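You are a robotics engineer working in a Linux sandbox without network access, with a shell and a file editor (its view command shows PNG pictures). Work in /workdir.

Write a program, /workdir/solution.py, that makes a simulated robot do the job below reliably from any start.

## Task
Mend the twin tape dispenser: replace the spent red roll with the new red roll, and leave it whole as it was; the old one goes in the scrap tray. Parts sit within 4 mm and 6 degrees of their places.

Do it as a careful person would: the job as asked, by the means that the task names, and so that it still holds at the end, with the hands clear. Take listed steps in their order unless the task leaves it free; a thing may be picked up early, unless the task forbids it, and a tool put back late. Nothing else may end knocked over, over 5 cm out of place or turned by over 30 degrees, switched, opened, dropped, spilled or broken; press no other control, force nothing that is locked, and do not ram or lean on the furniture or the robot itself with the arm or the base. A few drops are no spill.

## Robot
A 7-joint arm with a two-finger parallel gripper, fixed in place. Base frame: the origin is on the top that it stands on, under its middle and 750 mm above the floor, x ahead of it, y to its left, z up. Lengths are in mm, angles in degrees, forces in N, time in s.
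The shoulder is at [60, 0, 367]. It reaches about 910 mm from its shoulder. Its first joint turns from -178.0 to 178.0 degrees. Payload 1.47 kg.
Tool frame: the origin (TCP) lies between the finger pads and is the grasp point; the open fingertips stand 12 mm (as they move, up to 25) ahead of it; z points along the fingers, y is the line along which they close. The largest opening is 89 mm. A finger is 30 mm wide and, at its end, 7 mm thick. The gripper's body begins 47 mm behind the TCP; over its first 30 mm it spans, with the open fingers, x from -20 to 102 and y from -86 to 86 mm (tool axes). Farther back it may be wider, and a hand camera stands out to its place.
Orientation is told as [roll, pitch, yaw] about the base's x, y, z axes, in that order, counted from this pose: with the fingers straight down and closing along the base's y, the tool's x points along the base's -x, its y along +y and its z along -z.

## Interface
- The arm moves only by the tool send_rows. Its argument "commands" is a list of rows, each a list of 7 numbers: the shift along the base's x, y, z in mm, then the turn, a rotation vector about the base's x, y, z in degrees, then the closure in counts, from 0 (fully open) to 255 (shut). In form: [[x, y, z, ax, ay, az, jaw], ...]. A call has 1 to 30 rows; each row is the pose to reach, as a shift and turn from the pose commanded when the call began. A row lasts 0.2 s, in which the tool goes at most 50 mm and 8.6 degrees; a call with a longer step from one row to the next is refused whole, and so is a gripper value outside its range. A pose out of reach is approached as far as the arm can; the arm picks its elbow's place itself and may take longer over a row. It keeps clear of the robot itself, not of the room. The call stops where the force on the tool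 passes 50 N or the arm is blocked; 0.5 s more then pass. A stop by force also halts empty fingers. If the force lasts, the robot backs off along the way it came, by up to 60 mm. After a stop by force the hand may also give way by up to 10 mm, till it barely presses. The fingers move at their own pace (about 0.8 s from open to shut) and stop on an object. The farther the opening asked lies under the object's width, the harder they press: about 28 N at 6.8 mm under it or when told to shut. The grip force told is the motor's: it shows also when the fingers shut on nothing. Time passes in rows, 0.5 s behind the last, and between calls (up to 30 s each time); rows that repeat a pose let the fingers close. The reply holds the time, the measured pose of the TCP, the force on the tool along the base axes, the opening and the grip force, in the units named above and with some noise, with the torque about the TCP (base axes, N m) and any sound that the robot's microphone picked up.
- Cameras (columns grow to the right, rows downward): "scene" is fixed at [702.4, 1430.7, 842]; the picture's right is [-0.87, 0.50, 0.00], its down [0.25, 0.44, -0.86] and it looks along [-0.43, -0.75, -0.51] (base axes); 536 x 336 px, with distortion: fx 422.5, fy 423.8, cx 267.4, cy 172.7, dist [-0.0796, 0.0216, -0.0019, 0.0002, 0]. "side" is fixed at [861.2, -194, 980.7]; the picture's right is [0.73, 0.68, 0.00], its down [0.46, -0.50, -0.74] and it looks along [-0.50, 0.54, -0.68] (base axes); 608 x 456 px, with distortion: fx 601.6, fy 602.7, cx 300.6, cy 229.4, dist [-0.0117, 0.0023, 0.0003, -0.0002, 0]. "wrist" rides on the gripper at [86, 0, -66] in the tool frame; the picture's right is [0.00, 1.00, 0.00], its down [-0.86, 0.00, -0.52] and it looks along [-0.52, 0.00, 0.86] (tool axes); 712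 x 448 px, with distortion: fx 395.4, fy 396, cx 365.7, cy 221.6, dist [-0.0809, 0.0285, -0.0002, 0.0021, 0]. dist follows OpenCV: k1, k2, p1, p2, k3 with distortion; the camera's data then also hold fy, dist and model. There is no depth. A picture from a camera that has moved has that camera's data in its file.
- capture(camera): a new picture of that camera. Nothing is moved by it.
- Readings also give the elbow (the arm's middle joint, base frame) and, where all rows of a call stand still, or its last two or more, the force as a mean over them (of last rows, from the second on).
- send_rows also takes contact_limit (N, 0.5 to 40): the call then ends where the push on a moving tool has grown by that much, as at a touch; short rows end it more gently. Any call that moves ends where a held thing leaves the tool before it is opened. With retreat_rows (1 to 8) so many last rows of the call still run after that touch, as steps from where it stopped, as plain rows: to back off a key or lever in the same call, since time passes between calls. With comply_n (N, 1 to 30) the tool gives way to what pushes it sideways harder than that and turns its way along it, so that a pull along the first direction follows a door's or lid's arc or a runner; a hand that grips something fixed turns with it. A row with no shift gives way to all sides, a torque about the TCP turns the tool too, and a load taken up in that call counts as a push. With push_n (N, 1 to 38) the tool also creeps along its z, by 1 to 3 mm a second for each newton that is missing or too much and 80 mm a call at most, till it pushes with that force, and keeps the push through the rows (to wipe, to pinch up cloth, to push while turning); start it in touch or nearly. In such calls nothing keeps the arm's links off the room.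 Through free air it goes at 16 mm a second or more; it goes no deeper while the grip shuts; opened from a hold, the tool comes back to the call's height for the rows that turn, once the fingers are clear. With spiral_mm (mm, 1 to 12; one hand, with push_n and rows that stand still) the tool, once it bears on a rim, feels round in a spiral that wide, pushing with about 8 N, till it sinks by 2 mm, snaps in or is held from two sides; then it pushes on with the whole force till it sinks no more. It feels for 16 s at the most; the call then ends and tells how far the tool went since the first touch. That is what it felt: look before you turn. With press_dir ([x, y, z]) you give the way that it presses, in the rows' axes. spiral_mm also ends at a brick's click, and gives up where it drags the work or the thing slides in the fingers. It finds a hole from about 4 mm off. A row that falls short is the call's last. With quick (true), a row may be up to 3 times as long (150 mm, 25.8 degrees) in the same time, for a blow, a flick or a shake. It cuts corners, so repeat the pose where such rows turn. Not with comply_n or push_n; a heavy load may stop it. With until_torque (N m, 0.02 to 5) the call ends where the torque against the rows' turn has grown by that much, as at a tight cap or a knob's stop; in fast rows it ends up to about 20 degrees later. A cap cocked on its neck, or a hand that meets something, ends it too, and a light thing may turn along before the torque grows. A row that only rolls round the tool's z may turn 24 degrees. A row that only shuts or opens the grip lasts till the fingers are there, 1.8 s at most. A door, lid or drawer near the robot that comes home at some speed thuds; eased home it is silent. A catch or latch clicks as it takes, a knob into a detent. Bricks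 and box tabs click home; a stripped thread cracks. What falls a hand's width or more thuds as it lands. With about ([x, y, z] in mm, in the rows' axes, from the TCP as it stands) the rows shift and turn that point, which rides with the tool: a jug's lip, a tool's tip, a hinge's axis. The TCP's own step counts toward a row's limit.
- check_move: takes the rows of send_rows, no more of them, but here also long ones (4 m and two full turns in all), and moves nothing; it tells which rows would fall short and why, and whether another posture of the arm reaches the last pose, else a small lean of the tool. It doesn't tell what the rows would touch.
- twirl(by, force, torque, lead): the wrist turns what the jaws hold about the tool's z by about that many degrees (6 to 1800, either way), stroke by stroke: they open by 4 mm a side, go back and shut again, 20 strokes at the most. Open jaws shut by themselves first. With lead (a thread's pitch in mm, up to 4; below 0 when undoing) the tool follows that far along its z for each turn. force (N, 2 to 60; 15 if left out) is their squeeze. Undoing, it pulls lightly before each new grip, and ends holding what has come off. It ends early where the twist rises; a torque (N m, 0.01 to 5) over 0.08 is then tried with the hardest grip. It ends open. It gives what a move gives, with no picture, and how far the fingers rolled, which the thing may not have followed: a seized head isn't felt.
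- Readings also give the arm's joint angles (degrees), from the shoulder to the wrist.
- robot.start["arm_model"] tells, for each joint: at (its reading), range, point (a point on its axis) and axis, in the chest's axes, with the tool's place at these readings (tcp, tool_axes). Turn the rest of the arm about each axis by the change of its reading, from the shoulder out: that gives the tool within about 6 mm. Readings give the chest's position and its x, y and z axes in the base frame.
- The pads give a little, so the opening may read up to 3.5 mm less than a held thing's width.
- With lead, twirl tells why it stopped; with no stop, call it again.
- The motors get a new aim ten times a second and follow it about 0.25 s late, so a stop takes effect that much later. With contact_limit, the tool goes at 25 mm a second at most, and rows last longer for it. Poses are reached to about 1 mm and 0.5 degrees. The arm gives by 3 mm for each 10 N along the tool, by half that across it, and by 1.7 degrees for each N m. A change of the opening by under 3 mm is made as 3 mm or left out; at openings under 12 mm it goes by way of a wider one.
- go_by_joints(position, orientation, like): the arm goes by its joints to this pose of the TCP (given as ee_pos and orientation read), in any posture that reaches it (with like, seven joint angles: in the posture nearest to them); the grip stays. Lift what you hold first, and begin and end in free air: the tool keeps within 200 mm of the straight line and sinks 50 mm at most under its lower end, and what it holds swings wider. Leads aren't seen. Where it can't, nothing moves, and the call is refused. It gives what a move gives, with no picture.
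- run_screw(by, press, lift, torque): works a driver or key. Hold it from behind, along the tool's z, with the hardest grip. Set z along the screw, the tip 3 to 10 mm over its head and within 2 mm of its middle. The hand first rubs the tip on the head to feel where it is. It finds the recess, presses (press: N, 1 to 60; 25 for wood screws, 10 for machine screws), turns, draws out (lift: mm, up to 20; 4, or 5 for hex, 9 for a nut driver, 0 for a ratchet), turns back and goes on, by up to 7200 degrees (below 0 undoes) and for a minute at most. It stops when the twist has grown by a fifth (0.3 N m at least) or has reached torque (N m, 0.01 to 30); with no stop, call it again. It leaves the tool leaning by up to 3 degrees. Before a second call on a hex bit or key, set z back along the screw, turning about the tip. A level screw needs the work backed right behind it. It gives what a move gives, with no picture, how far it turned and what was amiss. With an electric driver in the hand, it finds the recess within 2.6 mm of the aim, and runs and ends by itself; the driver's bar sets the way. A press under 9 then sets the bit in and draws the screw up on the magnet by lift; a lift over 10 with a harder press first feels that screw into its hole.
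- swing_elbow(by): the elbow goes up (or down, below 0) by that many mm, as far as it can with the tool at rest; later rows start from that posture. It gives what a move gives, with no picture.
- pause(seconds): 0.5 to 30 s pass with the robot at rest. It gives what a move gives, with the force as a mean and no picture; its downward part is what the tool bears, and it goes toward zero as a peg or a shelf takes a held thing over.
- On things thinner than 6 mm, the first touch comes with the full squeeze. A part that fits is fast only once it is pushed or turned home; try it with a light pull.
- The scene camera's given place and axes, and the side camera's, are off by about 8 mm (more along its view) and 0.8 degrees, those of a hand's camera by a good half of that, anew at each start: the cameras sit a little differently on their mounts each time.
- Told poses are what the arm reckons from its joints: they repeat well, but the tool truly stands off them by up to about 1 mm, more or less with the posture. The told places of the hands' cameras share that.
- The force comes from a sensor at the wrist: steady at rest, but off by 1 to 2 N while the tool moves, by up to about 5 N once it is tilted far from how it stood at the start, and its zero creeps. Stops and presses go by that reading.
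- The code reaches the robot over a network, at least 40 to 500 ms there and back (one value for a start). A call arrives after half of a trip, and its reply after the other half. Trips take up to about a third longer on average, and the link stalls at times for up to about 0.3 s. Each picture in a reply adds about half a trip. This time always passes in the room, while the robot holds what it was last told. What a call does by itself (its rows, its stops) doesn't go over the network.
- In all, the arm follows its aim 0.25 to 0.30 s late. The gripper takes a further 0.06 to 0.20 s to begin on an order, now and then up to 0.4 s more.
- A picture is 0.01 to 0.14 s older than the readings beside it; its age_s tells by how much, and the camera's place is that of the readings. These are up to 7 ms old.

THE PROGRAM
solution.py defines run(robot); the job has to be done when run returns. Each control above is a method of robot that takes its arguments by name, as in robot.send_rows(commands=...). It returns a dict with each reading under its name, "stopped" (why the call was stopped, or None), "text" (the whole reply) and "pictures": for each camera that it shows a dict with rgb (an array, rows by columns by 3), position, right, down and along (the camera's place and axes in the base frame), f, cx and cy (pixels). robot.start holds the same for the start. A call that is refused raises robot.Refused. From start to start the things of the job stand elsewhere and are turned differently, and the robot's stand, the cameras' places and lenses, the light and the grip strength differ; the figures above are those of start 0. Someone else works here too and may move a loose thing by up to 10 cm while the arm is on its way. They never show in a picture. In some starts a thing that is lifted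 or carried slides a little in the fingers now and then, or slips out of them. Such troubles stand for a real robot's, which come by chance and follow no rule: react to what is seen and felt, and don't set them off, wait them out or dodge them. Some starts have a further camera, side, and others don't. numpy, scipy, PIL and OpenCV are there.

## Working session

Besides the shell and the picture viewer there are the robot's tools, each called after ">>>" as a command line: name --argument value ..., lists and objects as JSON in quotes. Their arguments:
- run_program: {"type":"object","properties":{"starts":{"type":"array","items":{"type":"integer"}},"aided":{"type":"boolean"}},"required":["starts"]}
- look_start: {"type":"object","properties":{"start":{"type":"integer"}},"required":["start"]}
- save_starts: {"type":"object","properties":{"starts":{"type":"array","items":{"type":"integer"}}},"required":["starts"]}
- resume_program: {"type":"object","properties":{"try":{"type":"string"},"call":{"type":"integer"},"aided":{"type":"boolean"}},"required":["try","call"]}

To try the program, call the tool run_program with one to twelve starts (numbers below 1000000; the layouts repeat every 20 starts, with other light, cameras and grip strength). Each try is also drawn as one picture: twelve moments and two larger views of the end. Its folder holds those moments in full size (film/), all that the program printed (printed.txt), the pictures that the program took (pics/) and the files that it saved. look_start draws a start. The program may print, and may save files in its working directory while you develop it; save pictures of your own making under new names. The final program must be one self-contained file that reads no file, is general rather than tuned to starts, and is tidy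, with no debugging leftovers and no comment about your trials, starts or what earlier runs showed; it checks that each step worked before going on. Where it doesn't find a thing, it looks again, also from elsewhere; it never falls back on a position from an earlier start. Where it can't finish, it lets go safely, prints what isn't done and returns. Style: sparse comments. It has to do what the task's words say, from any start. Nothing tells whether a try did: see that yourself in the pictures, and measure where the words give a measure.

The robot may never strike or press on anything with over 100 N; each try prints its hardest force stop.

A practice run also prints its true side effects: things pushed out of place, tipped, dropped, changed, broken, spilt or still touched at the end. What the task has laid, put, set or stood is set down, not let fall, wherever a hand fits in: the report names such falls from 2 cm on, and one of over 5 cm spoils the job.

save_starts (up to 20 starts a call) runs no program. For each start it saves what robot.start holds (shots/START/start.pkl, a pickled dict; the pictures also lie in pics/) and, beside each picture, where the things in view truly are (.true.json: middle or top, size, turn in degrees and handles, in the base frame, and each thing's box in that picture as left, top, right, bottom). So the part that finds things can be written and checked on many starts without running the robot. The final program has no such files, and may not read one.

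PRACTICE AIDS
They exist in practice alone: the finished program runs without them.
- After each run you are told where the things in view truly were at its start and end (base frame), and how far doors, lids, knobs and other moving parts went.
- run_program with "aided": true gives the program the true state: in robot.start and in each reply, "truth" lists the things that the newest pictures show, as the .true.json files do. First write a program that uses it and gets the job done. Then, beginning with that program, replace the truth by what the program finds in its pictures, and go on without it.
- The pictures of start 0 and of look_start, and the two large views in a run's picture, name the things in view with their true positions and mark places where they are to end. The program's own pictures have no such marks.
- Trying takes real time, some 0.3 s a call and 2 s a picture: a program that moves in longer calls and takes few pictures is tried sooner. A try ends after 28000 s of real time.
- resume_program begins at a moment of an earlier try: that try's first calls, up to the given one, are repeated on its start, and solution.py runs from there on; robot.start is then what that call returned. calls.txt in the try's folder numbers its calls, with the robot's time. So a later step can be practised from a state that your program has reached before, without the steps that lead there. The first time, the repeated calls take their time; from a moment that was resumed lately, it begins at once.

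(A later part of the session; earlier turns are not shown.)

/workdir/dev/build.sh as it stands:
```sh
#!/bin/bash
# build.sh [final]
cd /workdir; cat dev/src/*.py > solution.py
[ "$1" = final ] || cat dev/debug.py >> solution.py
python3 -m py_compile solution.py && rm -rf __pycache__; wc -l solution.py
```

```bash
cd /workdir && cat dev/src/c_vision.py dev/src/d_arm.py
```

```text
# ---------------------------------------------------------------- vision

# Hue range and least saturation. Red takes in orange, because the rolls mirror the tray.
HUES = {RED: (-25, 31, 0.38), ORANGE: (13, 36, 0.42), YELLOW: (36, 62, 0.45),
        GREEN: (95, 175, 0.33), BLUE: (210, 250, 0.3)}


def white_of(rgb):
    """The colour of the brightest large surface, which is the desk."""
    pixels = cv2.blur(rgb, (5, 5))[::4, ::4].reshape(-1, 3).astype(float)
    level = pixels.min(axis=1)
    lo, hi = np.percentile(level, [80, 96])
    return np.median(pixels[(level >= lo) & (level <= hi)], axis=0)


class View:
    """A picture with its colour masks, its camera and the parts of the robot that block the view."""

    def __init__(self, picture, white=None, mount=None, blinds=()):
        own = white_of(picture["rgb"])
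        white = own if white is None else white * own.min() / white.min()
        self.rgb = cv2.GaussianBlur((picture["rgb"] / white).astype(np.float32), (0, 0), 0.7)
        hue, saturation, value = cv2.split(cv2.cvtColor(self.rgb, cv2.COLOR_RGB2HSV))
        hue = np.where(hue > 300, hue - 360, hue)
        self.masks = np.zeros((UNKNOWN + 1,) + hue.shape, np.uint8)
        for colour, (lo, hi, least) in HUES.items():
            self.masks[colour] = (hue >= lo) & (hue < hi) & (saturation > least) & (saturation * value > 0.06)
        mirrors_tray = (hue > 30) & (hue < 65) & (value < 0.26)
        self.masks[BLACK] = (value < 0.52) & (saturation * value < 0.085) | mirrors_tray
        self.masks[YELLOW] &= value > 0.22
        self.size = np.array(hue.shape[::-1])
        self.focal = np.array([picture["f"], picture.get("fy", picture["f"])])
        self.centre = np.array([picture["cx"], picture["cy"]])
        self.dist = np.array(picture.get("dist", np.zeros(5)), float)
        self.told = np.array(picture["position"]), np.array([picture[k] for k in ("right", "down", "along")]).T
        self.mount = np.zeros(6) if mount is None else mount
        self.blinds = list(blinds)

    def camera(self, mount=None):
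        mount = self.mount if mount is None else mount
        origin, axes = self.told
        return origin + axes @ mount[:3], axes @ turn(mount[3:])

    def project(self, points, mount=None):
        origin, axes = self.camera(mount)
        q = (np.atleast_2d(points) - origin) @ axes
        x, y = np.clip(q[:, :2] / np.maximum(q[:, 2:], 1e-3), -2, 2).T
        k1, k2, p1, p2, k3 = self.dist
        r = x * x + y * y
        g = 1 + r * (k1 + r * (k2 + r * k3))
        bent = np.c_[x * g + 2 * p1 * x * y + p2 * (r + 2 * x * x), y * g + 2 * p2 * x * y + p1 * (r + 2 * y * y)]
        return np.where(r[:, None] < 2.5, bent * self.focal + self.centre, -1e3)

    def rays(self, pixels):
        flat = cv2.undistortPoints(((pixels - self.centre) / self.focal).reshape(-1, 1, 2), np.eye(3), self.dist)
        return unit(np.c_[flat[:, 0], np.ones(len(flat))]) @ self.camera()[1].T

    def inside(self, pixels, margin=0):
        return ((pixels >= margin) & (pixels <= self.size - 1 - margin)).all(axis=-1)

    def has(self, colour, pixels):
        u, v = np.moveaxis(np.clip(np.rint(pixels), 0, self.size - 1).astype(int), -1, 0)
        return self.masks[colour, v, u].astype(np.float32)

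    def contour(self, thing, others):
        """Visible points of a thing where its colour changes, with the colours behind and ahead."""
        origin = self.camera()[0]
        pieces = [outline(s, (origin - thing.p) @ thing.R) for s in thing.shape if s.sharp]
        local, along = (np.vstack(part) for part in zip(*pieces))
        points = local @ thing.R.T + thing.p
        pixels = self.project(points)
        normal = unit(self.project(points + along @ thing.R.T * 0.2) - pixels) @ [[0, 1], [-1, 0]]
        scene = [thing] + list(others) + self.blinds
        side = {k: cast(scene, origin, self.rays(pixels + normal * k))[1] for k in (-3.5, -0.3, 0.3, 3.5)}
        seen = cast(scene, origin, unit(points - origin))[0] > np.linalg.norm(points - origin, axis=1) - 1
        keep = seen & self.inside(pixels, 6) & (side[-0.3] != side[0.3])
        keep &= (side[-3.5] == side[-0.3]) & (side[3.5] == side[0.3])
        keep &= (side[-0.3] != UNKNOWN) & (side[0.3] != UNKNOWN)
        return local[keep], pixels[keep], normal[keep], side[-0.3][keep], side[0.3][keep]

    def edges(self, thing, others, shift):
        """Match a thing's contour to the picture, after sliding it by up to shift pixels."""
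        local, pixels, normal, behind, ahead = self.contour(thing, others)

        def contrast(at):
            n, a, b = normal[:, None], behind[:, None], ahead[:, None]
            return sum(self.has(a, at - n * k) - self.has(a, at + n * k)
                       + self.has(b, at + n * k) - self.has(b, at - n * k) for k in (1, 2, 3)) / 3

        if len(local) == 0:
            return local, pixels, normal, 0
        if shift:
            offsets = np.mgrid[-shift:shift + 1:2, -shift:shift + 1:2].reshape(2, -1).T
            merit = np.minimum(contrast(pixels[:, None] + offsets), 1).mean(axis=0)
            pixels = pixels + offsets[np.argmax(merit - 0.05 * np.hypot(*offsets.T) / shift)]
        steps = np.arange(-6, 7)
        merit = contrast(pixels[:, None] + normal[:, None] * steps[:, None])
        best = np.argmax(merit - 0.02 * np.abs(steps), axis=1)
        found = merit[np.arange(len(best)), best] > 0.6
        pixels = pixels + normal * steps[best, None]
        steps = np.arange(-3.5, 3.6, 0.5)
        line = (pixels[:, None] + normal[:, None] * steps[:, None]).astype(np.float32)
        profile = cv2.remap(self.rgb, line, None, cv2.INTER_LINEAR, borderMode=cv2.BORDER_REPLICATE)
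        slope = np.einsum("nsc,nc->ns", np.diff(profile, axis=1), profile[:, -1] - profile[:, 0])
        slope = np.maximum(slope - 0.3 * slope.max(axis=1, keepdims=True), 0) + 1e-12
        pixels = pixels + normal * (slope @ (steps[1:] - 0.25) / slope.sum(axis=1))[:, None]
        return local[found], pixels[found], normal[found], len(found)


def fit(thing, views, others, play, shift=0, axes=None, calibrate=False):
    """Fit a thing's edges to pictures; gives the thing and the share of its edges that match.

    play holds how far it may shift along and turn about the axes. With calibrate, the mount that
    the views share is fitted too.
    """
    axes = np.eye(3) if axes is None else axes
    mount = views[0].mount
    scale = np.r_[play, [4, 4, 8, 0.5, 0.5, 0.5] if calibrate else []]
    x = np.r_[np.zeros(6), mount / scale[6:] if calibrate else []]

    def placed(x):
        step = x * scale
        return thing.moved(thing.p + axes @ step[:3], turn(axes @ step[3:6]) @ thing.R)

    def misses(x):
        t, m = placed(x), (x * scale)[6:] if calibrate else None
        return np.concatenate([((view.project(local @ t.R.T + t.p, m) - pixels) * normal).sum(axis=1)
                               for view, (local, pixels, normal, _) in zip(views, matches)])

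    for k, softness in enumerate((3, 2, 1, 0.7, 0.7)):
        matches = [view.edges(placed(x), others, shift if k < 2 else 0) for view in views]
        for _ in range(3):
            weight = 0.35 / np.sqrt(1 + (misses(x) / softness) ** 2) if k or _ else 0.2
            x = least_squares(lambda x: np.r_[misses(x) * weight, x], x, method="lm", max_nfev=60).x
        if calibrate:
            mount[:] = (x * scale)[6:]
    return placed(x), (np.abs(misses(x)) < 1.5).sum() / max(25, sum(m[3] for m in matches))


def coverage(thing, views, others, P, R):
    """For many poses of a thing: how many rays show its colours, and how many should but do not."""
    colours = np.array([s.colour for s in thing.shape] + [PLAIN])
    middle = P.mean(axis=0)
    grid = np.mgrid[-1:1:31j, -1:1:31j].reshape(2, -1).T
    grid = grid[np.hypot(*grid.T) <= 1]
    hits, misses = np.zeros(len(P)), np.zeros(len(P))
    for view in views:
        origin = view.camera()[0]
        sight = unit(middle - origin)
        radius = thing.radius + np.percentile(np.linalg.norm(np.cross(P - middle, sight), axis=1), 90)
        pixels = view.project(middle) + grid * 1.15 * radius * view.focal / np.linalg.norm(middle - origin)
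        pixels = pixels[view.inside(pixels)]
        if len(pixels) == 0:
            continue
        rays = view.rays(pixels)
        limit, backdrop = cast(list(others) + view.blinds, origin, rays)
        o = np.einsum("ni,nij->jn", origin - P, R)[:, :, None].astype(np.float32)
        depth, index = pierce(thing.shape, o, (rays @ R).transpose(2, 0, 1).astype(np.float32))
        for colour in set(colours) - {PLAIN}:
            drawn = (colours[index] == colour) & (depth < limit + 2) & (backdrop != UNKNOWN)
            seen = view.has(colour, pixels) > 0
            alike = (backdrop == colour) | (backdrop == ORANGE) & (colour == RED)
            hits += (drawn & seen & ~alike).sum(axis=1) * radius ** 2
            misses += (drawn & ~seen).sum(axis=1) * radius ** 2
    return hits, misses


def likeness(thing, views, others):
    """The share of a thing's expected area that shows its colours."""
    hits, misses = coverage(thing, views, others, thing.p[None], thing.R[None])
    return hits[0] / max(hits[0] + misses[0], 20 * thing.radius ** 2)


def match(thing, views, others, play, shift=0, axes=None):
    """Fit a thing; gives it and a merit from 0 to 1 that takes in both its edges and its area."""
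    found, share = fit(thing, views, others, play, shift, axes)
    return found, share * likeness(found, views, others)


def search(thing, views, others, places, turns, spread):
    """The pose that covers the thing's colours best, bred from the given places and turns."""
    random = np.random.default_rng(0)
    P, R = np.repeat(places, len(turns), axis=0), np.tile(turns, (len(places), 1, 1))
    for scale in np.geomspace(1, 0.12, 8):
        hits, misses = coverage(thing, views, others, P, R)
        best = np.argsort(misses - hits)[:10]
        noise = random.normal(size=(200, 6)) * spread * scale
        noise[::20] = 0
        P = np.repeat(P[best], 200 // len(best), axis=0) + noise[:, :3]
        R = turn(noise[:, 3:]) @ np.repeat(R[best], 200 // len(best), axis=0)
    return thing.moved(P[0], R[0])


def patches(thing, view, others):
    """Rays to the patches of a thing's colour that nothing known accounts for."""
    colour = thing.shape[0].colour
    mask = view.masks[colour] > (view.masks[ORANGE] if colour == RED else 0)
    pixels = np.argwhere(mask[::2, ::2])[:, ::-1] * 2.0
    if len(pixels) == 0:
        return []
    origin = view.camera()[0]
    known = cast(list(others) + view.blinds, origin, view.rays(pixels))[1]
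    loose = np.zeros(mask[::2, ::2].shape, np.uint8)
    loose[mask[::2, ::2]] = (known != colour) & (known != UNKNOWN)
    loose = cv2.morphologyEx(loose, cv2.MORPH_OPEN, np.ones((2, 2), np.uint8))
    _, _, stats, middles = cv2.connectedComponentsWithStats(loose)
    found = []
    for area, ray in zip(stats[1:, cv2.CC_STAT_AREA], view.rays(middles * 2)[1:]):
        if ray[2] < -0.3:
            reach = (origin[2] - 20) / -ray[2]
            if 0.15 < area * (2 * reach / view.focal[0] / thing.radius) ** 2 < 6:
                found.append(ray)
    return found


def survey(views):
    """Rough place and yaw of the dispenser, from its blue body and the yellow tray beside it."""
    grid = np.mgrid[-300:900:10, -800:900:10].transpose(1, 2, 0)

    def spots(colour, z, width):
        best = np.zeros(grid.shape[:2], np.float32)
        for view in views:
            pixels = view.project(np.insert(grid, 2, z, axis=2).reshape(-1, 3)).reshape(grid.shape)
            mask = view.has(colour, pixels) * view.inside(pixels)
            near, far = (cv2.blur(mask, (k * width, k * width)) for k in (1, 3))
            best = np.maximum(best, cv2.GaussianBlur(near - 1.5 * far, (0, 0), 1.5))
        return best

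    blue, yellow = spots(BLUE, 40, 15), spots(YELLOW, 24, 11)
    best = 0.0, None, None
    for yaw in range(0, 360, 3):
        step = np.rint(turn(UP * yaw) @ TRAY_PLACE / 10).astype(int)
        pair = blue * np.roll(yellow, -step[:2], axis=(0, 1))
        i, j = np.unravel_index(pair.argmax(), pair.shape)
        if pair[i, j] > best[0]:
            best = pair[i, j], np.r_[grid[i, j], 0.0], yaw
    return best


# ---------------------------------------------------------------- arm

class Kinematics:
    """The arm's model, used to choose postures that keep the elbow up and the joints off their ends."""

    def __init__(self, start):
        model = start["arm_model"]
        chest, origin = np.array(start["chest axes"]).T, np.array(start["chest position"])
        self.zero, self.range = np.array(model["at"]), np.array(model["range"])
        self.points = np.array(model["point"]) @ chest.T + origin
        self.axes = unit(np.array(model["axis"]) @ chest.T)
        self.tcp, self.tool = chest @ model["tcp"] + origin, chest @ np.array(model["tool_axes"]).T

    def forward(self, q):
        """The hand's place and axes, and the Jacobian."""
        R, t, axes, points = np.eye(3), np.zeros(3), [], []
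        for axis, point, T in zip(self.axes, self.points, turn(self.axes * (q - self.zero)[:, None])):
            axes.append(R @ axis)
            points.append(R @ point + t)
            R, t = R @ T, t + R @ (point - T @ point)
        p, axes = R @ self.tcp + t, np.array(axes)
        return p, R @ self.tool, np.vstack([np.radians(np.cross(axes, p - np.array(points)).T), 4 * axes.T])

    def inverse(self, p, R, q, kept=None):
        """Joint angles near q that reach a pose, with one joint kept if wished, or None."""
        q, free = np.array(q, float), [i for i in range(7) if i != kept]
        for _ in range(80):
            p1, R1, J = self.forward(q)
            error = np.r_[p - p1, 4 * turn_vector(R @ R1.T)]
            if np.linalg.norm(error) < 0.05:
                return q
            J = J[:, free]
            step = J.T @ np.linalg.solve(J @ J.T + 0.01 * np.eye(6), error)
            q[free] += step * min(1, 8 / np.abs(step).max())
        return None

    def posture(self, p, R):
        """The cost of the best joint angles for a pose, infinite if there are none, and the angles."""
        heading = bearing(p - R[:, 2] * WRIST_LENGTH - self.points[0])
        spin, middle = wrap(heading - bearing(R[:, 1]) - 90), self.range.mean(axis=1)
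        best_cost, best = np.inf, None
        for third in (0, 10, -10, 20, -20, 30, -30, 45, -45):
            for wrist in (50, -30):
                if best_cost <= abs(third):
                    return best_cost, best
                q = self.inverse(p, R, [heading, 20, third, 110, 0, wrist, spin], kept=2)
                if q is None:
                    continue
                q = wrap(q - middle) + middle
                room = np.minimum(q - self.range[:, 0], self.range[:, 1] - q)
                cost = (abs(third) + 4 * max(0, 20 - room[6]) + 2 * max(0, abs(q[4]) - 95)
                        + 5 * max(0, q[3] - 165) + 80 * (q[5] < 5))
                if room.min() > 1 and cost < best_cost:
                    best_cost, best = cost, q
        return best_cost, best

    def legs(self, q0, q1, depth=0):
        """Postures on the way to q1, close enough together for the hand to go nearly straight."""
        path = np.array([self.forward(q)[0] for q in np.linspace(q0, q1, 11)])
        off = path - np.linspace(path[0], path[-1], 11)
        straight = min(path[0, 2], path[-1, 2]) - path[:, 2].min() < 10 and off[:, 2].min() > -25
        if depth > 2 or straight and np.linalg.norm(off, axis=1).max() < 50 and np.abs(q1 - q0).max() < 140:
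            return [q1]
        halfway = (q0 + q1) / 2
        q = self.inverse((path[0] + path[-1]) / 2, self.forward(halfway)[1], halfway)
        if q is None or (q < self.range[:, 0]).any() or (q > self.range[:, 1]).any():
            q = halfway
        return self.legs(q0, q, depth + 1) + self.legs(q, q1, depth + 1)


class Arm:
    """Moves and feels. p and R are the pose commanded; pos and rot are the pose read."""

    def __init__(self, robot):
        self.robot, self.kinematics = robot, Kinematics(robot.start)
        self.jaw, self.holding, self.heard = 0, None, ""
        self.read(robot.start)
        self.p, self.R = self.pos, self.rot

    def read(self, reply):
        self.pos, self.force = np.array(reply["ee_pos"], float), np.array(reply["ft_force"], float)
        self.rot = Rotation.from_euler("xyz", reply["orientation"], degrees=True).as_matrix() @ FINGERS_DOWN
        self.width, self.joints = reply["grip_width"], np.array(reply["joint angles"], float)
        self.heard += "".join(line for line in reply["text"].splitlines() if line.startswith("heard"))
        if self.holding and self.width < self.holding - 5:
            self.holding = None
            self.halt("the part slipped out of the fingers")
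        return reply

    def halt(self, why, kind=Trouble):
        self.p, self.R = self.pos, self.rot
        raise kind(why)

    def row(self, p, R):
        return [*map(float, p - self.p), *map(float, turn_vector(R @ self.R.T)), self.jaw]

    def move(self, p, R=None, step=40, limit=None):
        """Go straight to a pose. With a limit, stop at a touch of that force and tell if one came."""
        R = self.R if R is None else R
        start, R0, rotation = self.p, self.R, turn_vector(R @ self.R.T)
        count = int(max(np.linalg.norm(p - start) / step, np.linalg.norm(rotation) / 7.5)) + 1
        poses = [(start + (p - start) * k, turn(rotation * k) @ R0) for k in np.linspace(0, 1, count + 1)[1:]]
        guard = {"contact_limit": limit} if limit else {}
        for i in range(0, count, 30):
            part = poses[i:i + 30]
            reply = self.read(self.robot.send_rows(commands=[self.row(*pose) for pose in part], **guard))
            if limit and "changed by as much" in (reply["stopped"] or ""):
                way = unit(p - start)
                self.p = self.p + way * ((self.pos - self.p) @ way)
                return True
            if "out of reach" in reply["text"]:
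                self.halt("a pose is out of reach", OutOfReach)
            if reply["stopped"]:
                self.halt(reply["stopped"])
            self.p, self.R = part[-1]
        return False

    def shift(self, by, **how):
        return self.move(self.p + by, **how)

    def feel(self, p, step=2):
        """Creep to a place; true if something was touched on the way."""
        return self.shift(p - self.pos, step=step, limit=3.5)

    def lift(self, height, back=0, step=12):
        """Draw the hand up and back, veering toward the middle of its range if it comes to a limit."""
        goal, R = self.p + UP * height - self.R[:, 2] * back, self.R
        wrist = (goal - R[:, 2] * WRIST_LENGTH) * [1, 1, 0]
        try:
            self.move(goal, step=step)
        except OutOfReach:
            self.move(goal + unit(wrist) * np.sign(450 - np.linalg.norm(wrist)) * 30, R, step=12)

    def reaches(self, p, R):
        text = self.robot.check_move(commands=[self.row(self.p, R), self.row(p, R)])["text"]
        return "every row is in reach" in text or "another posture of the arm reaches" in text

    def swing(self, q, p, R):
        """Go to a pose by the joints; false if the arm refused and went straight instead."""
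        angles = Rotation.from_matrix(R @ FINGERS_DOWN).as_euler("xyz", degrees=True)
        try:
            reply = self.robot.go_by_joints(position=p.tolist(), orientation=angles.tolist(), like=q.tolist())
        except self.robot.Refused:
            if self.move(p, R, step=5, limit=10):
                self.halt("the hand met something on its way")
            return False
        if self.read(reply)["stopped"]:
            self.halt(reply["stopped"])
        self.p, self.R = p, R
        return True

    def open(self, width):
        self.holding = None
        self.jaw = int(np.clip(round(255 * (1 - width / FULL_OPENING)), 0, 255))
        self.read(self.robot.send_rows(commands=[self.row(self.p, self.R)]))

    def shut_on(self, width):
        self.open(0)
        if -2.5 < self.width - width < 4.5:
            self.holding = self.width
        return bool(self.holding)

    def press(self, until, depth):
        """Push down in small steps, giving way sideways, till a sound is heard or depth is used up."""
        start = self.pos[2]
        for _ in range(18):
            if until in self.heard or self.force[2] > 40 or start - self.pos[2] > depth:
                break
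            try:
                self.shift(np.r_[np.clip(self.force[:2] * 0.12, -0.8, 0.8), -1.6], step=0.41)
            except Trouble:
                if until not in self.heard:
                    raise
        if until not in self.heard:
            self.read(self.robot.pause(seconds=2))
        self.move(np.r_[self.p[:2], max(self.p[2], self.pos[2])])
        return until in self.heard

    def pull_free(self):
        """Pull the held part out of its catch; true if it came."""
        home, idle = self.p, self.force[2]
        for steps, step in ((6, 1.7), (1, 14)):
            for _ in range(steps):
                self.shift(UP * step)
                if "pop" in self.heard:
                    return True
            if self.force[2] > idle - 4:
                return True
            self.move(home, step=2)
        return False
```

```bash
cd /workdir && dev/build.sh final && grep -n "truth\|open(\|pickle\|log(" solution.py | grep -v "arm.open\|self.open\|def open"; python3 -m pyflakes solution.py 2>&1 | head; cp solution.py dev/keep/solution_final_059.py
```

```text
1525 solution.py
python3.13: No module named pyflakes
```

>>> run_program --starts '[401,402,404,405,407,408,410,411,413,414]'

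```text
start 401: the program ran to its end; ended at 551 s after 336 calls; force stops 0; side effects: none; picture: runs/059_start401/film.png
truly, at the start (base frame, mm): ribbed spool middle [130.0, 391.0, 54.0], turned 63.0 degrees; ribbed spool middle [130.0, 329.0, 54.0], turned 66.0 degrees; green roll middle [130.0, 391.0, 54.0], turned 63.0 degrees; spool clip middle [130.0, 391.0, 74.0], turned 90.0 degrees; red roll middle [168.0, 230.0, 20.0], turned 78.0 degrees; spool clip middle [130.0, 329.0, 74.0], turned 90.0 degrees; dust hood middle [129.0, 360.0, 77.0], turned 90.0 degrees; spent red roll middle [130.0, 329.0, 54.0], turned 66.0 degrees; scrap tray top [140.0, 522.0, 14.0], turned 90.0 degrees; full tape roll middle [-117.0, 343.0, 6.0], turned 90.0 degrees; tape dispenser middle [-34.0, 174.0, 22.0], turned 91.0 degrees; twin tape dispenser middle [150.0, 360.0, 37.0], turned 90.0 degrees; tape work board middle [130.0, 380.0, 5.0], turned 90.0 degrees; tape dispenser leaflet middle [-146.0, 672.0, 133.0], turned 95.0 degrees; adapter lead middle [-323.0, 438.0, -36.0]; scrap tray middle [140.0, 522.0, 24.0], turned 90.0 degrees
truly, at the end (base frame, mm): ribbed spool middle [129.0, 391.0, 54.0], turned 179.0 degrees; ribbed spool middle [130.0, 329.0, 54.0], turned 1.0 degrees; green roll middle [129.0, 391.0, 54.0], turned 179.0 degrees; spool clip middle [129.0, 391.0, 74.0], turned 90.0 degrees; red roll middle [130.0, 329.0, 54.0], turned -179.0 degrees; spool clip middle [130.0, 329.0, 74.0], turned 90.0 degrees; dust hood middle [129.0, 360.0, 77.0], turned 91.0 degrees; spent red roll middle [104.0, 524.0, 24.0], turned 161.0 degrees; scrap tray top [140.0, 522.0, 14.0], turned 90.0 degrees; twin tape dispenser middle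 [150.0, 360.0, 37.0], turned 90.0 degrees; tape work board middle [130.0, 380.0, 5.0], turned 90.0 degrees; scrap tray middle [140.0, 522.0, 24.0], turned 90.0 degrees; tape dispenser middle [-34.0, 174.0, 22.0], turned 91.0 degrees; full tape roll middle [-117.0, 343.0, 6.0], turned 90.0 degrees
truly, parts that move: top pedestal drawer slides from 0 (shut) to 405 (open) mm: 0 at the start, 0 to 0 on the way, 0 at the end; cable hatch flap turns from 0 (shut) to 100 (open) degrees: 37 at the start, 37 to 37 on the way, 37 at the end
park_clip: the part slipped out of the fingers
The new red roll is in, clip and hood are back on, and the spent roll is in the tray.

start 402: the program ran to its end; ended at 500 s after 303 calls; force stops 0; side effects: none; picture: runs/059_start402/film.png
truly, at the start (base frame, mm): green roll middle [230.0, 391.0, 54.0], turned 67.0 degrees; spool clip middle [230.0, 391.0, 74.0], turned 90.0 degrees; red roll middle [231.0, 171.0, 16.0], turned 74.0 degrees; spool clip middle [230.0, 329.0, 74.0], turned 90.0 degrees; dust hood middle [229.0, 360.0, 77.0], turned 90.0 degrees; spent red roll middle [230.0, 329.0, 54.0], turned 67.0 degrees; scrap tray top [240.0, 522.0, 14.0], turned 90.0 degrees; twin tape dispenser middle [250.0, 360.0, 37.0], turned 90.0 degrees; tape work board middle [230.0, 380.0, 5.0], turned 90.0 degrees; scrap tray middle [240.0, 522.0, 24.0], turned 90.0 degrees
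truly, at the end (base frame, mm): ribbed spool middle [230.0, 392.0, 54.0], turned 174.0 degrees; ribbed spool middle [230.0, 330.0, 54.0], turned 0.0 degrees; green roll middle [230.0, 392.0, 54.0], turned 174.0 degrees; spool clip middle [230.0, 392.0, 74.0], turned 90.0 degrees; red roll middle [230.0, 330.0, 54.0], turned 0.0 degrees; spool clip middle [230.0, 330.0, 74.0], turned 90.0 degrees; dust hood middle [229.0, 361.0, 77.0], turned 90.0 degrees; spent red roll middle [203.0, 523.0, 24.0], turned 160.0 degrees; scrap tray top [240.0, 523.0, 14.0], turned 90.0 degrees; twin tape dispenser middle [250.0, 361.0, 37.0], turned 90.0 degrees; tape work board middle [230.0, 381.0, 5.0], turned 90.0 degrees; scrap tray middle [240.0, 523.0, 24.0], turned 90.0 degrees; tape dispenser middle [66.0, 174.0, 22.0], turned 91.0 degrees; full tape roll middle [-17.0, 343.0, 6.0], turned 90.0 degrees
truly, parts that move: top pedestal drawer slides from 0 (shut) to 405 (open) mm: 0 at the start, 0 to 0 on the way, 0 at the end; cable hatch flap turns from 0 (shut) to 100 (open) degrees: 37 at the start, 37 to 37 on the way, 37 at the end
The new red roll is in, clip and hood are back on, and the spent roll is in the tray.

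start 404: the program ran to its end; ended at 562 s after 303 calls; force stops 0; side effects: none; picture: runs/059_start404/film.png
truly, at the start (base frame, mm): ribbed spool middle [230.0, 441.0, 54.0], turned 65.0 degrees; ribbed spool middle [230.0, 379.0, 54.0], turned 66.0 degrees; green roll middle [230.0, 441.0, 54.0], turned 65.0 degrees; spool clip middle [230.0, 441.0, 74.0], turned 90.0 degrees; red roll middle [132.0, 370.0, 18.0], turned 4.0 degrees; spool clip middle [230.0, 379.0, 74.0], turned 90.0 degrees; dust hood middle [229.0, 410.0, 77.0], turned 90.0 degrees; spent red roll middle [230.0, 379.0, 54.0], turned 66.0 degrees; scrap tray top [240.0, 572.0, 14.0], turned 90.0 degrees; twin tape dispenser middle [250.0, 410.0, 37.0], turned 90.0 degrees; tape spool middle [51.0, 224.0, 33.0], turned 118.0 degrees; nearly used-up tape roll middle [51.0, 221.0, 33.0], turned 106.0 degrees; tape work board middle [230.0, 430.0, 5.0], turned 90.0 degrees; tape dispenser middle [66.0, 224.0, 22.0], turned 91.0 degrees; full tape roll middle [-17.0, 393.0, 6.0], turned 90.0 degrees; scrap tray middle [240.0, 572.0, 24.0], turned 90.0 degrees
truly, at the end (base frame, mm): ribbed spool middle [229.0, 440.0, 54.0], turned 179.0 degrees; ribbed spool middle [229.0, 378.0, 54.0], turned 1.0 degrees; green roll middle [229.0, 440.0, 54.0], turned 179.0 degrees; spool clip middle [229.0, 441.0, 74.0], turned 91.0 degrees; red roll middle [229.0, 378.0, 54.0], turned 1.0 degrees; spool clip middle [230.0, 379.0, 74.0], turned 90.0 degrees; dust hood middle [228.0, 409.0, 77.0], turned 90.0 degrees; spent red roll middle [203.0, 573.0, 24.0], turned 161.0 degrees; scrap tray top [240.0, 573.0, 14.0], turned 90.0 degrees; twin tape dispenser middle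 [249.0, 410.0, 37.0], turned 91.0 degrees; tape work board middle [230.0, 430.0, 5.0], turned 90.0 degrees; scrap tray middle [240.0, 573.0, 24.0], turned 90.0 degrees; tape spool middle [51.0, 224.0, 33.0], turned 118.0 degrees; nearly used-up tape roll middle [51.0, 221.0, 33.0], turned 106.0 degrees; tape dispenser middle [66.0, 224.0, 22.0], turned 91.0 degrees; full tape roll middle [-17.0, 393.0, 6.0], turned 90.0 degrees
truly, parts that move: top pedestal drawer slides from 0 (shut) to 405 (open) mm: 0 at the start, 0 to 0 on the way, 0 at the end; cable hatch flap turns from 0 (shut) to 100 (open) degrees: 37 at the start, 37 to 37 on the way, 37 at the end
refit_hood: the part slipped out of the fingers
The new red roll is in, clip and hood are back on, and the spent roll is in the tray.

start 405: the program ran to its end; ended at 483 s after 289 calls; force stops 0; side effects: none; picture: runs/059_start405/film.png
truly, at the start (base frame, mm): ribbed spool middle [180.0, 391.0, 54.0], turned 64.0 degrees; ribbed spool middle [180.0, 329.0, 54.0], turned 67.0 degrees; green roll middle [180.0, 391.0, 54.0], turned 64.0 degrees; spool clip middle [180.0, 391.0, 74.0], turned 90.0 degrees; red roll middle [260.0, 212.0, 20.0], turned -135.0 degrees; spool clip middle [180.0, 329.0, 74.0], turned 90.0 degrees; dust hood middle [179.0, 360.0, 77.0], turned 90.0 degrees; spent red roll middle [180.0, 329.0, 54.0], turned 67.0 degrees; scrap tray top [190.0, 522.0, 14.0], turned 90.0 degrees; tape dispenser leaflet middle [-52.0, 637.0, 133.0], turned 90.0 degrees; full tape roll middle [-67.0, 343.0, 6.0], turned 90.0 degrees; scrap tray middle [190.0, 522.0, 24.0], turned 90.0 degrees; cable hatch flap middle [-297.0, 550.0, 27.0], turned to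 37.0 degrees (shut 0.0, open 100.0); twin tape dispenser middle [200.0, 360.0, 37.0], turned 90.0 degrees; tape work board middle [180.0, 380.0, 5.0], turned 90.0 degrees; adapter lead middle [-273.0, 438.0, -36.0]
truly, at the end (base frame, mm): ribbed spool middle [180.0, 391.0, 54.0], turned 157.0 degrees; ribbed spool middle [180.0, 329.0, 54.0], turned 0.0 degrees; green roll middle [180.0, 391.0, 54.0], turned 157.0 degrees; spool clip middle [180.0, 391.0, 74.0], turned 90.0 degrees; red roll middle [180.0, 329.0, 54.0], turned 0.0 degrees; spool clip middle [180.0, 329.0, 74.0], turned 90.0 degrees; dust hood middle [179.0, 360.0, 77.0], turned 90.0 degrees; spent red roll middle [151.0, 522.0, 24.0], turned 161.0 degrees; scrap tray top [190.0, 522.0, 14.0], turned 90.0 degrees; twin tape dispenser middle [200.0, 360.0, 37.0], turned 90.0 degrees; tape work board middle [180.0, 380.0, 5.0], turned 90.0 degrees; scrap tray middle [190.0, 522.0, 24.0], turned 90.0 degrees; tape dispenser middle [16.0, 174.0, 22.0], turned 91.0 degrees; full tape roll middle [-67.0, 343.0, 6.0], turned 90.0 degrees; tape dispenser leaflet middle [-52.0, 637.0, 133.0], turned 90.0 degrees
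truly, parts that move: cable hatch flap turns from 0 (shut) to 100 (open) degrees: 37 at the start, 37 to 37 on the way, 37 at the end; top pedestal drawer slides from 0 (shut) to 405 (open) mm: 0 at the start, 0 to 0 on the way, 0 at the end
The new red roll is in, clip and hood are back on, and the spent roll is in the tray.

start 407: the program ran to its end; ended at 476 s after 282 calls; force stops 0; side effects: none; picture: runs/059_start407/film.png
truly, at the start (base frame, mm): ribbed spool middle [180.0, 391.0, 54.0], turned 64.0 degrees; ribbed spool middle [180.0, 329.0, 54.0], turned 67.0 degrees; green roll middle [180.0, 391.0, 54.0], turned 64.0 degrees; spool clip middle [180.0, 391.0, 74.0], turned 90.0 degrees; red roll middle [260.0, 216.0, 20.0], turned 72.0 degrees; spool clip middle [180.0, 329.0, 74.0], turned 90.0 degrees; dust hood middle [179.0, 360.0, 77.0], turned 90.0 degrees; spent red roll middle [180.0, 329.0, 54.0], turned 67.0 degrees; scrap tray top [190.0, 522.0, 14.0], turned 90.0 degrees; tape dispenser leaflet middle [-87.0, 620.0, 133.0], turned 89.0 degrees; full tape roll middle [-67.0, 343.0, 6.0], turned 90.0 degrees; cable hatch flap middle [-297.0, 550.0, 27.0], turned to 37.0 degrees (shut 0.0, open 100.0); scrap tray middle [190.0, 522.0, 24.0], turned 90.0 degrees; twin tape dispenser middle [200.0, 360.0, 37.0], turned 90.0 degrees; tape work board middle [180.0, 380.0, 5.0], turned 90.0 degrees; adapter lead middle [-273.0, 438.0, -36.0]
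truly, at the end (base frame, mm): ribbed spool middle [180.0, 391.0, 54.0], turned 178.0 degrees; ribbed spool middle [179.0, 329.0, 54.0], turned 1.0 degrees; green roll middle [180.0, 391.0, 54.0], turned 178.0 degrees; spool clip middle [180.0, 391.0, 74.0], turned 90.0 degrees; red roll middle [179.0, 329.0, 54.0], turned -179.0 degrees; spool clip middle [180.0, 329.0, 74.0], turned 90.0 degrees; dust hood middle [179.0, 360.0, 77.0], turned 90.0 degrees; spent red roll middle [153.0, 523.0, 24.0], turned 160.0 degrees; scrap tray top [190.0, 522.0, 14.0], turned 90.0 degrees; twin tape dispenser middle [200.0, 360.0, 37.0], turned 90.0 degrees; tape work board middle [180.0, 380.0, 5.0], turned 90.0 degrees; scrap tray middle [190.0, 522.0, 24.0], turned 90.0 degrees; tape dispenser middle [16.0, 174.0, 22.0], turned 91.0 degrees; full tape roll middle [-67.0, 343.0, 6.0], turned 90.0 degrees; tape dispenser leaflet middle [-87.0, 620.0, 133.0], turned 89.0 degrees
truly, parts that move: cable hatch flap turns from 0 (shut) to 100 (open) degrees: 37 at the start, 37 to 37 on the way, 37 at the end; top pedestal drawer slides from 0 (shut) to 405 (open) mm: 0 at the start, 0 to 0 on the way, 0 at the end
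The new red roll is in, clip and hood are back on, and the spent roll is in the tray.

start 408: the program ran to its end; ended at 463 s after 275 calls; force stops 0; side effects: none; picture: runs/059_start408/film.png
truly, at the start (base frame, mm): ribbed spool middle [391.0, 20.0, 54.0], turned -25.0 degrees; green roll middle [391.0, 20.0, 54.0], turned -25.0 degrees; spool clip middle [391.0, 20.0, 74.0], turned 0.0 degrees; red roll middle [263.0, 123.0, 17.0], turned 114.0 degrees; spool clip middle [329.0, 20.0, 74.0], turned 0.0 degrees; dust hood middle [360.0, 21.0, 77.0], turned 0.0 degrees; spent red roll middle [329.0, 20.0, 54.0], turned -24.0 degrees; scrap tray top [522.0, 10.0, 14.0], turned 0.0 degrees; twin tape dispenser middle [360.0, 0.0, 37.0], turned 0.0 degrees; scrap tray middle [522.0, 10.0, 24.0], turned 0.0 degrees; tape work board middle [380.0, 20.0, 5.0], turned 0.0 degrees; tape dispenser leaflet middle [698.0, 255.0, 133.0], turned 5.0 degrees; full tape roll middle [343.0, 267.0, 6.0], turned 0.0 degrees
truly, at the end (base frame, mm): ribbed spool middle [390.0, 21.0, 54.0], turned 90.0 degrees; ribbed spool middle [329.0, 21.0, 54.0], turned 91.0 degrees; green roll middle [390.0, 21.0, 54.0], turned 90.0 degrees; spool clip middle [390.0, 21.0, 74.0], turned 1.0 degrees; red roll middle [329.0, 21.0, 54.0], turned 91.0 degrees; spool clip middle [328.0, 21.0, 74.0], turned 0.0 degrees; dust hood middle [359.0, 22.0, 77.0], turned 0.0 degrees; spent red roll middle [523.0, 48.0, 24.0], turned 71.0 degrees; scrap tray top [522.0, 10.0, 14.0], turned 0.0 degrees; twin tape dispenser middle [359.0, 1.0, 37.0], turned 1.0 degrees; tape work board middle [380.0, 20.0, 5.0], turned 0.0 degrees; scrap tray middle [522.0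, 10.0, 24.0], turned 0.0 degrees; tape spool middle [174.0, 198.0, 33.0], turned 28.0 degrees; nearly used-up tape roll middle [171.0, 198.0, 33.0], turned 16.0 degrees; tape dispenser middle [174.0, 184.0, 22.0], turned 1.0 degrees; full tape roll middle [343.0, 267.0, 6.0], turned 0.0 degrees
truly, parts that move: top pedestal drawer slides from 0 (shut) to 405 (open) mm: 0 at the start, 0 to 0 on the way, 0 at the end; cable hatch flap turns from 0 (shut) to 100 (open) degrees: 37 at the start, 37 to 37 on the way, 37 at the end
The new red roll is in, clip and hood are back on, and the spent roll is in the tray.

start 410: the program ran to its end; ended at 437 s after 289 calls; force stops 0; side effects: none; picture: runs/059_start410/film.png
truly, at the start (base frame, mm): ribbed spool middle [180.0, 441.0, 54.0], turned 65.0 degrees; ribbed spool middle [180.0, 379.0, 54.0], turned 66.0 degrees; green roll middle [180.0, 441.0, 54.0], turned 65.0 degrees; spool clip middle [180.0, 441.0, 74.0], turned 90.0 degrees; red roll middle [82.0, 345.0, 18.0], turned 80.0 degrees; spool clip middle [180.0, 379.0, 74.0], turned 90.0 degrees; dust hood middle [179.0, 410.0, 77.0], turned 90.0 degrees; spent red roll middle [180.0, 379.0, 54.0], turned 66.0 degrees; scrap tray top [190.0, 572.0, 14.0], turned 90.0 degrees; tape dispenser leaflet middle [-94.0, 648.0, 133.0], turned 91.0 degrees; scrap tray middle [190.0, 572.0, 24.0], turned 90.0 degrees; twin tape dispenser middle [200.0, 410.0, 37.0], turned 90.0 degrees; tape work board middle [180.0, 430.0, 5.0], turned 90.0 degrees; full tape roll middle [-67.0, 393.0, 6.0], turned 90.0 degrees
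truly, at the end (base frame, mm): ribbed spool middle [180.0, 441.0, 54.0], turned 174.0 degrees; ribbed spool middle [180.0, 380.0, 54.0], turned 0.0 degrees; green roll middle [180.0, 441.0, 54.0], turned 174.0 degrees; spool clip middle [180.0, 441.0, 74.0], turned 90.0 degrees; red roll middle [180.0, 380.0, 54.0], turned 0.0 degrees; spool clip middle [180.0, 379.0, 74.0], turned 90.0 degrees; dust hood middle [179.0, 410.0, 77.0], turned 90.0 degrees; spent red roll middle [152.0, 572.0, 24.0], turned 161.0 degrees; scrap tray top [190.0, 572.0, 14.0], turned 90.0 degrees; twin tape dispenser middle [200.0, 410.0, 37.0], turned 90.0 degrees; tape work board middle [180.0, 430.0, 5.0], turned 90.0 degrees; scrap tray middle [190.0, 572.0, 24.0], turned 90.0 degrees; tape spool middle [2.0, 224.0, 33.0], turned 118.0 degrees; nearly used-up tape roll middle [2.0, 221.0, 33.0], turned 106.0 degrees; tape dispenser middle [16.0, 224.0, 22.0], turned 91.0 degrees; full tape roll middle [-67.0, 393.0, 6.0], turned 90.0 degrees
truly, parts that move: top pedestal drawer slides from 0 (shut) to 405 (open) mm: 0 at the start, 0 to 0 on the way, 0 at the end; cable hatch flap turns from 0 (shut) to 100 (open) degrees: 37 at the start, 37 to 37 on the way, 37 at the end
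The new red roll is in, clip and hood are back on, and the spent roll is in the tray.

start 411: the program ran to its end; ended at 977 s after 492 calls; force stops 0; side effects: none; picture: runs/059_start411/film.png
truly, at the start (base frame, mm): ribbed spool middle [230.0, 379.0, 54.0], turned 66.0 degrees; green roll middle [230.0, 441.0, 54.0], turned 63.0 degrees; spool clip middle [230.0, 441.0, 74.0], turned 90.0 degrees; red roll middle [260.0, 284.0, 20.0], turned 103.0 degrees; spool clip middle [230.0, 379.0, 74.0], turned 90.0 degrees; dust hood middle [229.0, 410.0, 77.0], turned 90.0 degrees; spent red roll middle [230.0, 379.0, 54.0], turned 66.0 degrees; scrap tray top [240.0, 572.0, 14.0], turned 90.0 degrees; twin tape dispenser middle [250.0, 410.0, 37.0], turned 90.0 degrees; tape work board middle [230.0, 430.0, 5.0], turned 90.0 degrees; scrap tray middle [240.0, 572.0, 24.0], turned 90.0 degrees
truly, at the end (base frame, mm): ribbed spool middle [229.0, 440.0, 54.0], turned -179.0 degrees; ribbed spool middle [230.0, 378.0, 54.0], turned 1.0 degrees; green roll middle [229.0, 440.0, 54.0], turned -179.0 degrees; spool clip middle [228.0, 440.0, 74.0], turned 91.0 degrees; red roll middle [230.0, 378.0, 54.0], turned -179.0 degrees; spool clip middle [229.0, 378.0, 74.0], turned 91.0 degrees; dust hood middle [228.0, 409.0, 77.0], turned 91.0 degrees; spent red roll middle [201.0, 572.0, 24.0], turned 161.0 degrees; scrap tray top [240.0, 573.0, 14.0], turned 90.0 degrees; twin tape dispenser middle [249.0, 409.0, 37.0], turned 91.0 degrees; tape work board middle [230.0, 431.0, 5.0], turned 90.0 degrees; scrap tray middle [240.0, 573.0, 24.0], turned 90.0 degrees; tape spool middle [51.0, 224.0, 33.0], turned 118.0 degrees;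 nearly used-up tape roll middle [51.0, 221.0, 33.0], turned 106.0 degrees; tape dispenser middle [66.0, 224.0, 22.0], turned 91.0 degrees; full tape roll middle [-17.0, 393.0, 6.0], turned 90.0 degrees
truly, parts that move: top pedestal drawer slides from 0 (shut) to 405 (open) mm: 0 at the start, 0 to 0 on the way, 0 at the end; cable hatch flap turns from 0 (shut) to 100 (open) degrees: 37 at the start, 37 to 37 on the way, 37 at the end
refit_hood: the hood has moved
refit_hood: the hood is not to be seen
refit_hood: the hood is not to be seen
refit_hood: there is no room to take the hood
refit_hood: there is no room to take the hood
refit_hood: there is no room to take the hood
The new red roll is in, clip and hood are back on, and the spent roll is in the tray.

start 413: the program ran to its end; ended at 416 s after 286 calls; force stops 0; side effects: none; picture: runs/059_start413/film.png
truly, at the start (base frame, mm): green roll middle [230.0, 391.0, 54.0], turned 67.0 degrees; spool clip middle [230.0, 391.0, 74.0], turned 90.0 degrees; red roll middle [215.0, 168.0, 16.0], turned -87.0 degrees; spool clip middle [230.0, 329.0, 74.0], turned 90.0 degrees; dust hood middle [229.0, 360.0, 77.0], turned 90.0 degrees; spent red roll middle [230.0, 329.0, 54.0], turned 67.0 degrees; scrap tray top [240.0, 522.0, 14.0], turned 90.0 degrees; twin tape dispenser middle [250.0, 360.0, 37.0], turned 90.0 degrees; tape work board middle [230.0, 380.0, 5.0], turned 90.0 degrees
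truly, at the end (base frame, mm): ribbed spool middle [228.0, 390.0, 54.0], turned -180.0 degrees; ribbed spool middle [229.0, 328.0, 54.0], turned 1.0 degrees; green roll middle [228.0, 390.0, 54.0], turned -180.0 degrees; spool clip middle [228.0, 390.0, 74.0], turned 91.0 degrees; red roll middle [229.0, 328.0, 54.0], turned -179.0 degrees; spool clip middle [229.0, 328.0, 74.0], turned 90.0 degrees; dust hood middle [228.0, 359.0, 77.0], turned 91.0 degrees; spent red roll middle [201.0, 523.0, 24.0], turned 161.0 degrees; scrap tray top [240.0, 523.0, 14.0], turned 90.0 degrees; twin tape dispenser middle [249.0, 359.0, 37.0], turned 91.0 degrees; tape work board middle [230.0, 380.0, 5.0], turned 90.0 degrees; scrap tray middle [240.0, 523.0, 24.0], turned 90.0 degrees; tape dispenser middle [66.0, 174.0, 22.0], turned 91.0 degrees; full tape roll middle [-17.0, 343.0, 6.0], turned 90.0 degrees; tape dispenser leaflet middle [-24.0, 596.0, 133.0], turned 87.0 degrees
truly, parts that move: top pedestal drawer slides from 0 (shut) to 405 (open) mm: 0 at the start, 0 to 0 on the way, 0 at the end; cable hatch flap turns from 0 (shut) to 100 (open) degrees: 37 at the start, 37 to 37 on the way, 37 at the end
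The new red roll is in, clip and hood are back on, and the spent roll is in the tray.

start 414: the program ran to its end; ended at 431 s after 291 calls; force stops 0; side effects: none; picture: runs/059_start414/film.png
truly, at the start (base frame, mm): ribbed spool middle [230.0, 441.0, 54.0], turned 63.0 degrees; ribbed spool middle [230.0, 379.0, 54.0], turned 66.0 degrees; green roll middle [230.0, 441.0, 54.0], turned 63.0 degrees; spool clip middle [230.0, 441.0, 74.0], turned 90.0 degrees; red roll middle [264.0, 238.0, 20.0], turned -2.0 degrees; spool clip middle [230.0, 379.0, 74.0], turned 90.0 degrees; dust hood middle [229.0, 410.0, 77.0], turned 90.0 degrees; spent red roll middle [230.0, 379.0, 54.0], turned 66.0 degrees; scrap tray top [240.0, 572.0, 14.0], turned 90.0 degrees; tape dispenser leaflet middle [11.0, 686.0, 133.0], turned 89.0 degrees; cable hatch flap middle [-247.0, 600.0, 27.0], turned to 37.0 degrees (shut 0.0, open 100.0); full tape roll middle [-17.0, 393.0, 6.0], turned 90.0 degrees; adapter lead middle [-223.0, 488.0, -36.0]; power adapter middle [-256.0, 512.0, -82.0], turned 64.0 degrees
truly, at the end (base frame, mm): ribbed spool middle [229.0, 440.0, 54.0], turned 179.0 degrees; ribbed spool middle [229.0, 379.0, 54.0], turned 1.0 degrees; green roll middle [229.0, 440.0, 54.0], turned 179.0 degrees; spool clip middle [229.0, 440.0, 74.0], turned 91.0 degrees; red roll middle [229.0, 379.0, 54.0], turned -179.0 degrees; spool clip middle [229.0, 378.0, 74.0], turned 90.0 degrees; dust hood middle [228.0, 409.0, 77.0], turned 91.0 degrees; spent red roll middle [203.0, 573.0, 24.0], turned 160.0 degrees; scrap tray top [240.0, 573.0, 14.0], turned 90.0 degrees; twin tape dispenser middle [249.0, 410.0, 37.0], turned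 91.0 degrees; tape work board middle [230.0, 431.0, 5.0], turned 90.0 degrees; scrap tray middle [240.0, 573.0, 24.0], turned 90.0 degrees; tape spool middle [51.0, 224.0, 33.0], turned 118.0 degrees; nearly used-up tape roll middle [51.0, 221.0, 33.0], turned 106.0 degrees; tape dispenser middle [66.0, 224.0, 22.0], turned 91.0 degrees; full tape roll middle [-17.0, 393.0, 6.0], turned 90.0 degrees
truly, parts that move: cable hatch flap turns from 0 (shut) to 100 (open) degrees: 37 at the start, 37 to 37 on the way, 37 at the end; top pedestal drawer slides from 0 (shut) to 405 (open) mm: 0 at the start, 0 to 0 on the way, 0 at the end
The new red roll is in, clip and hood are back on, and the spent roll is in the tray.
```

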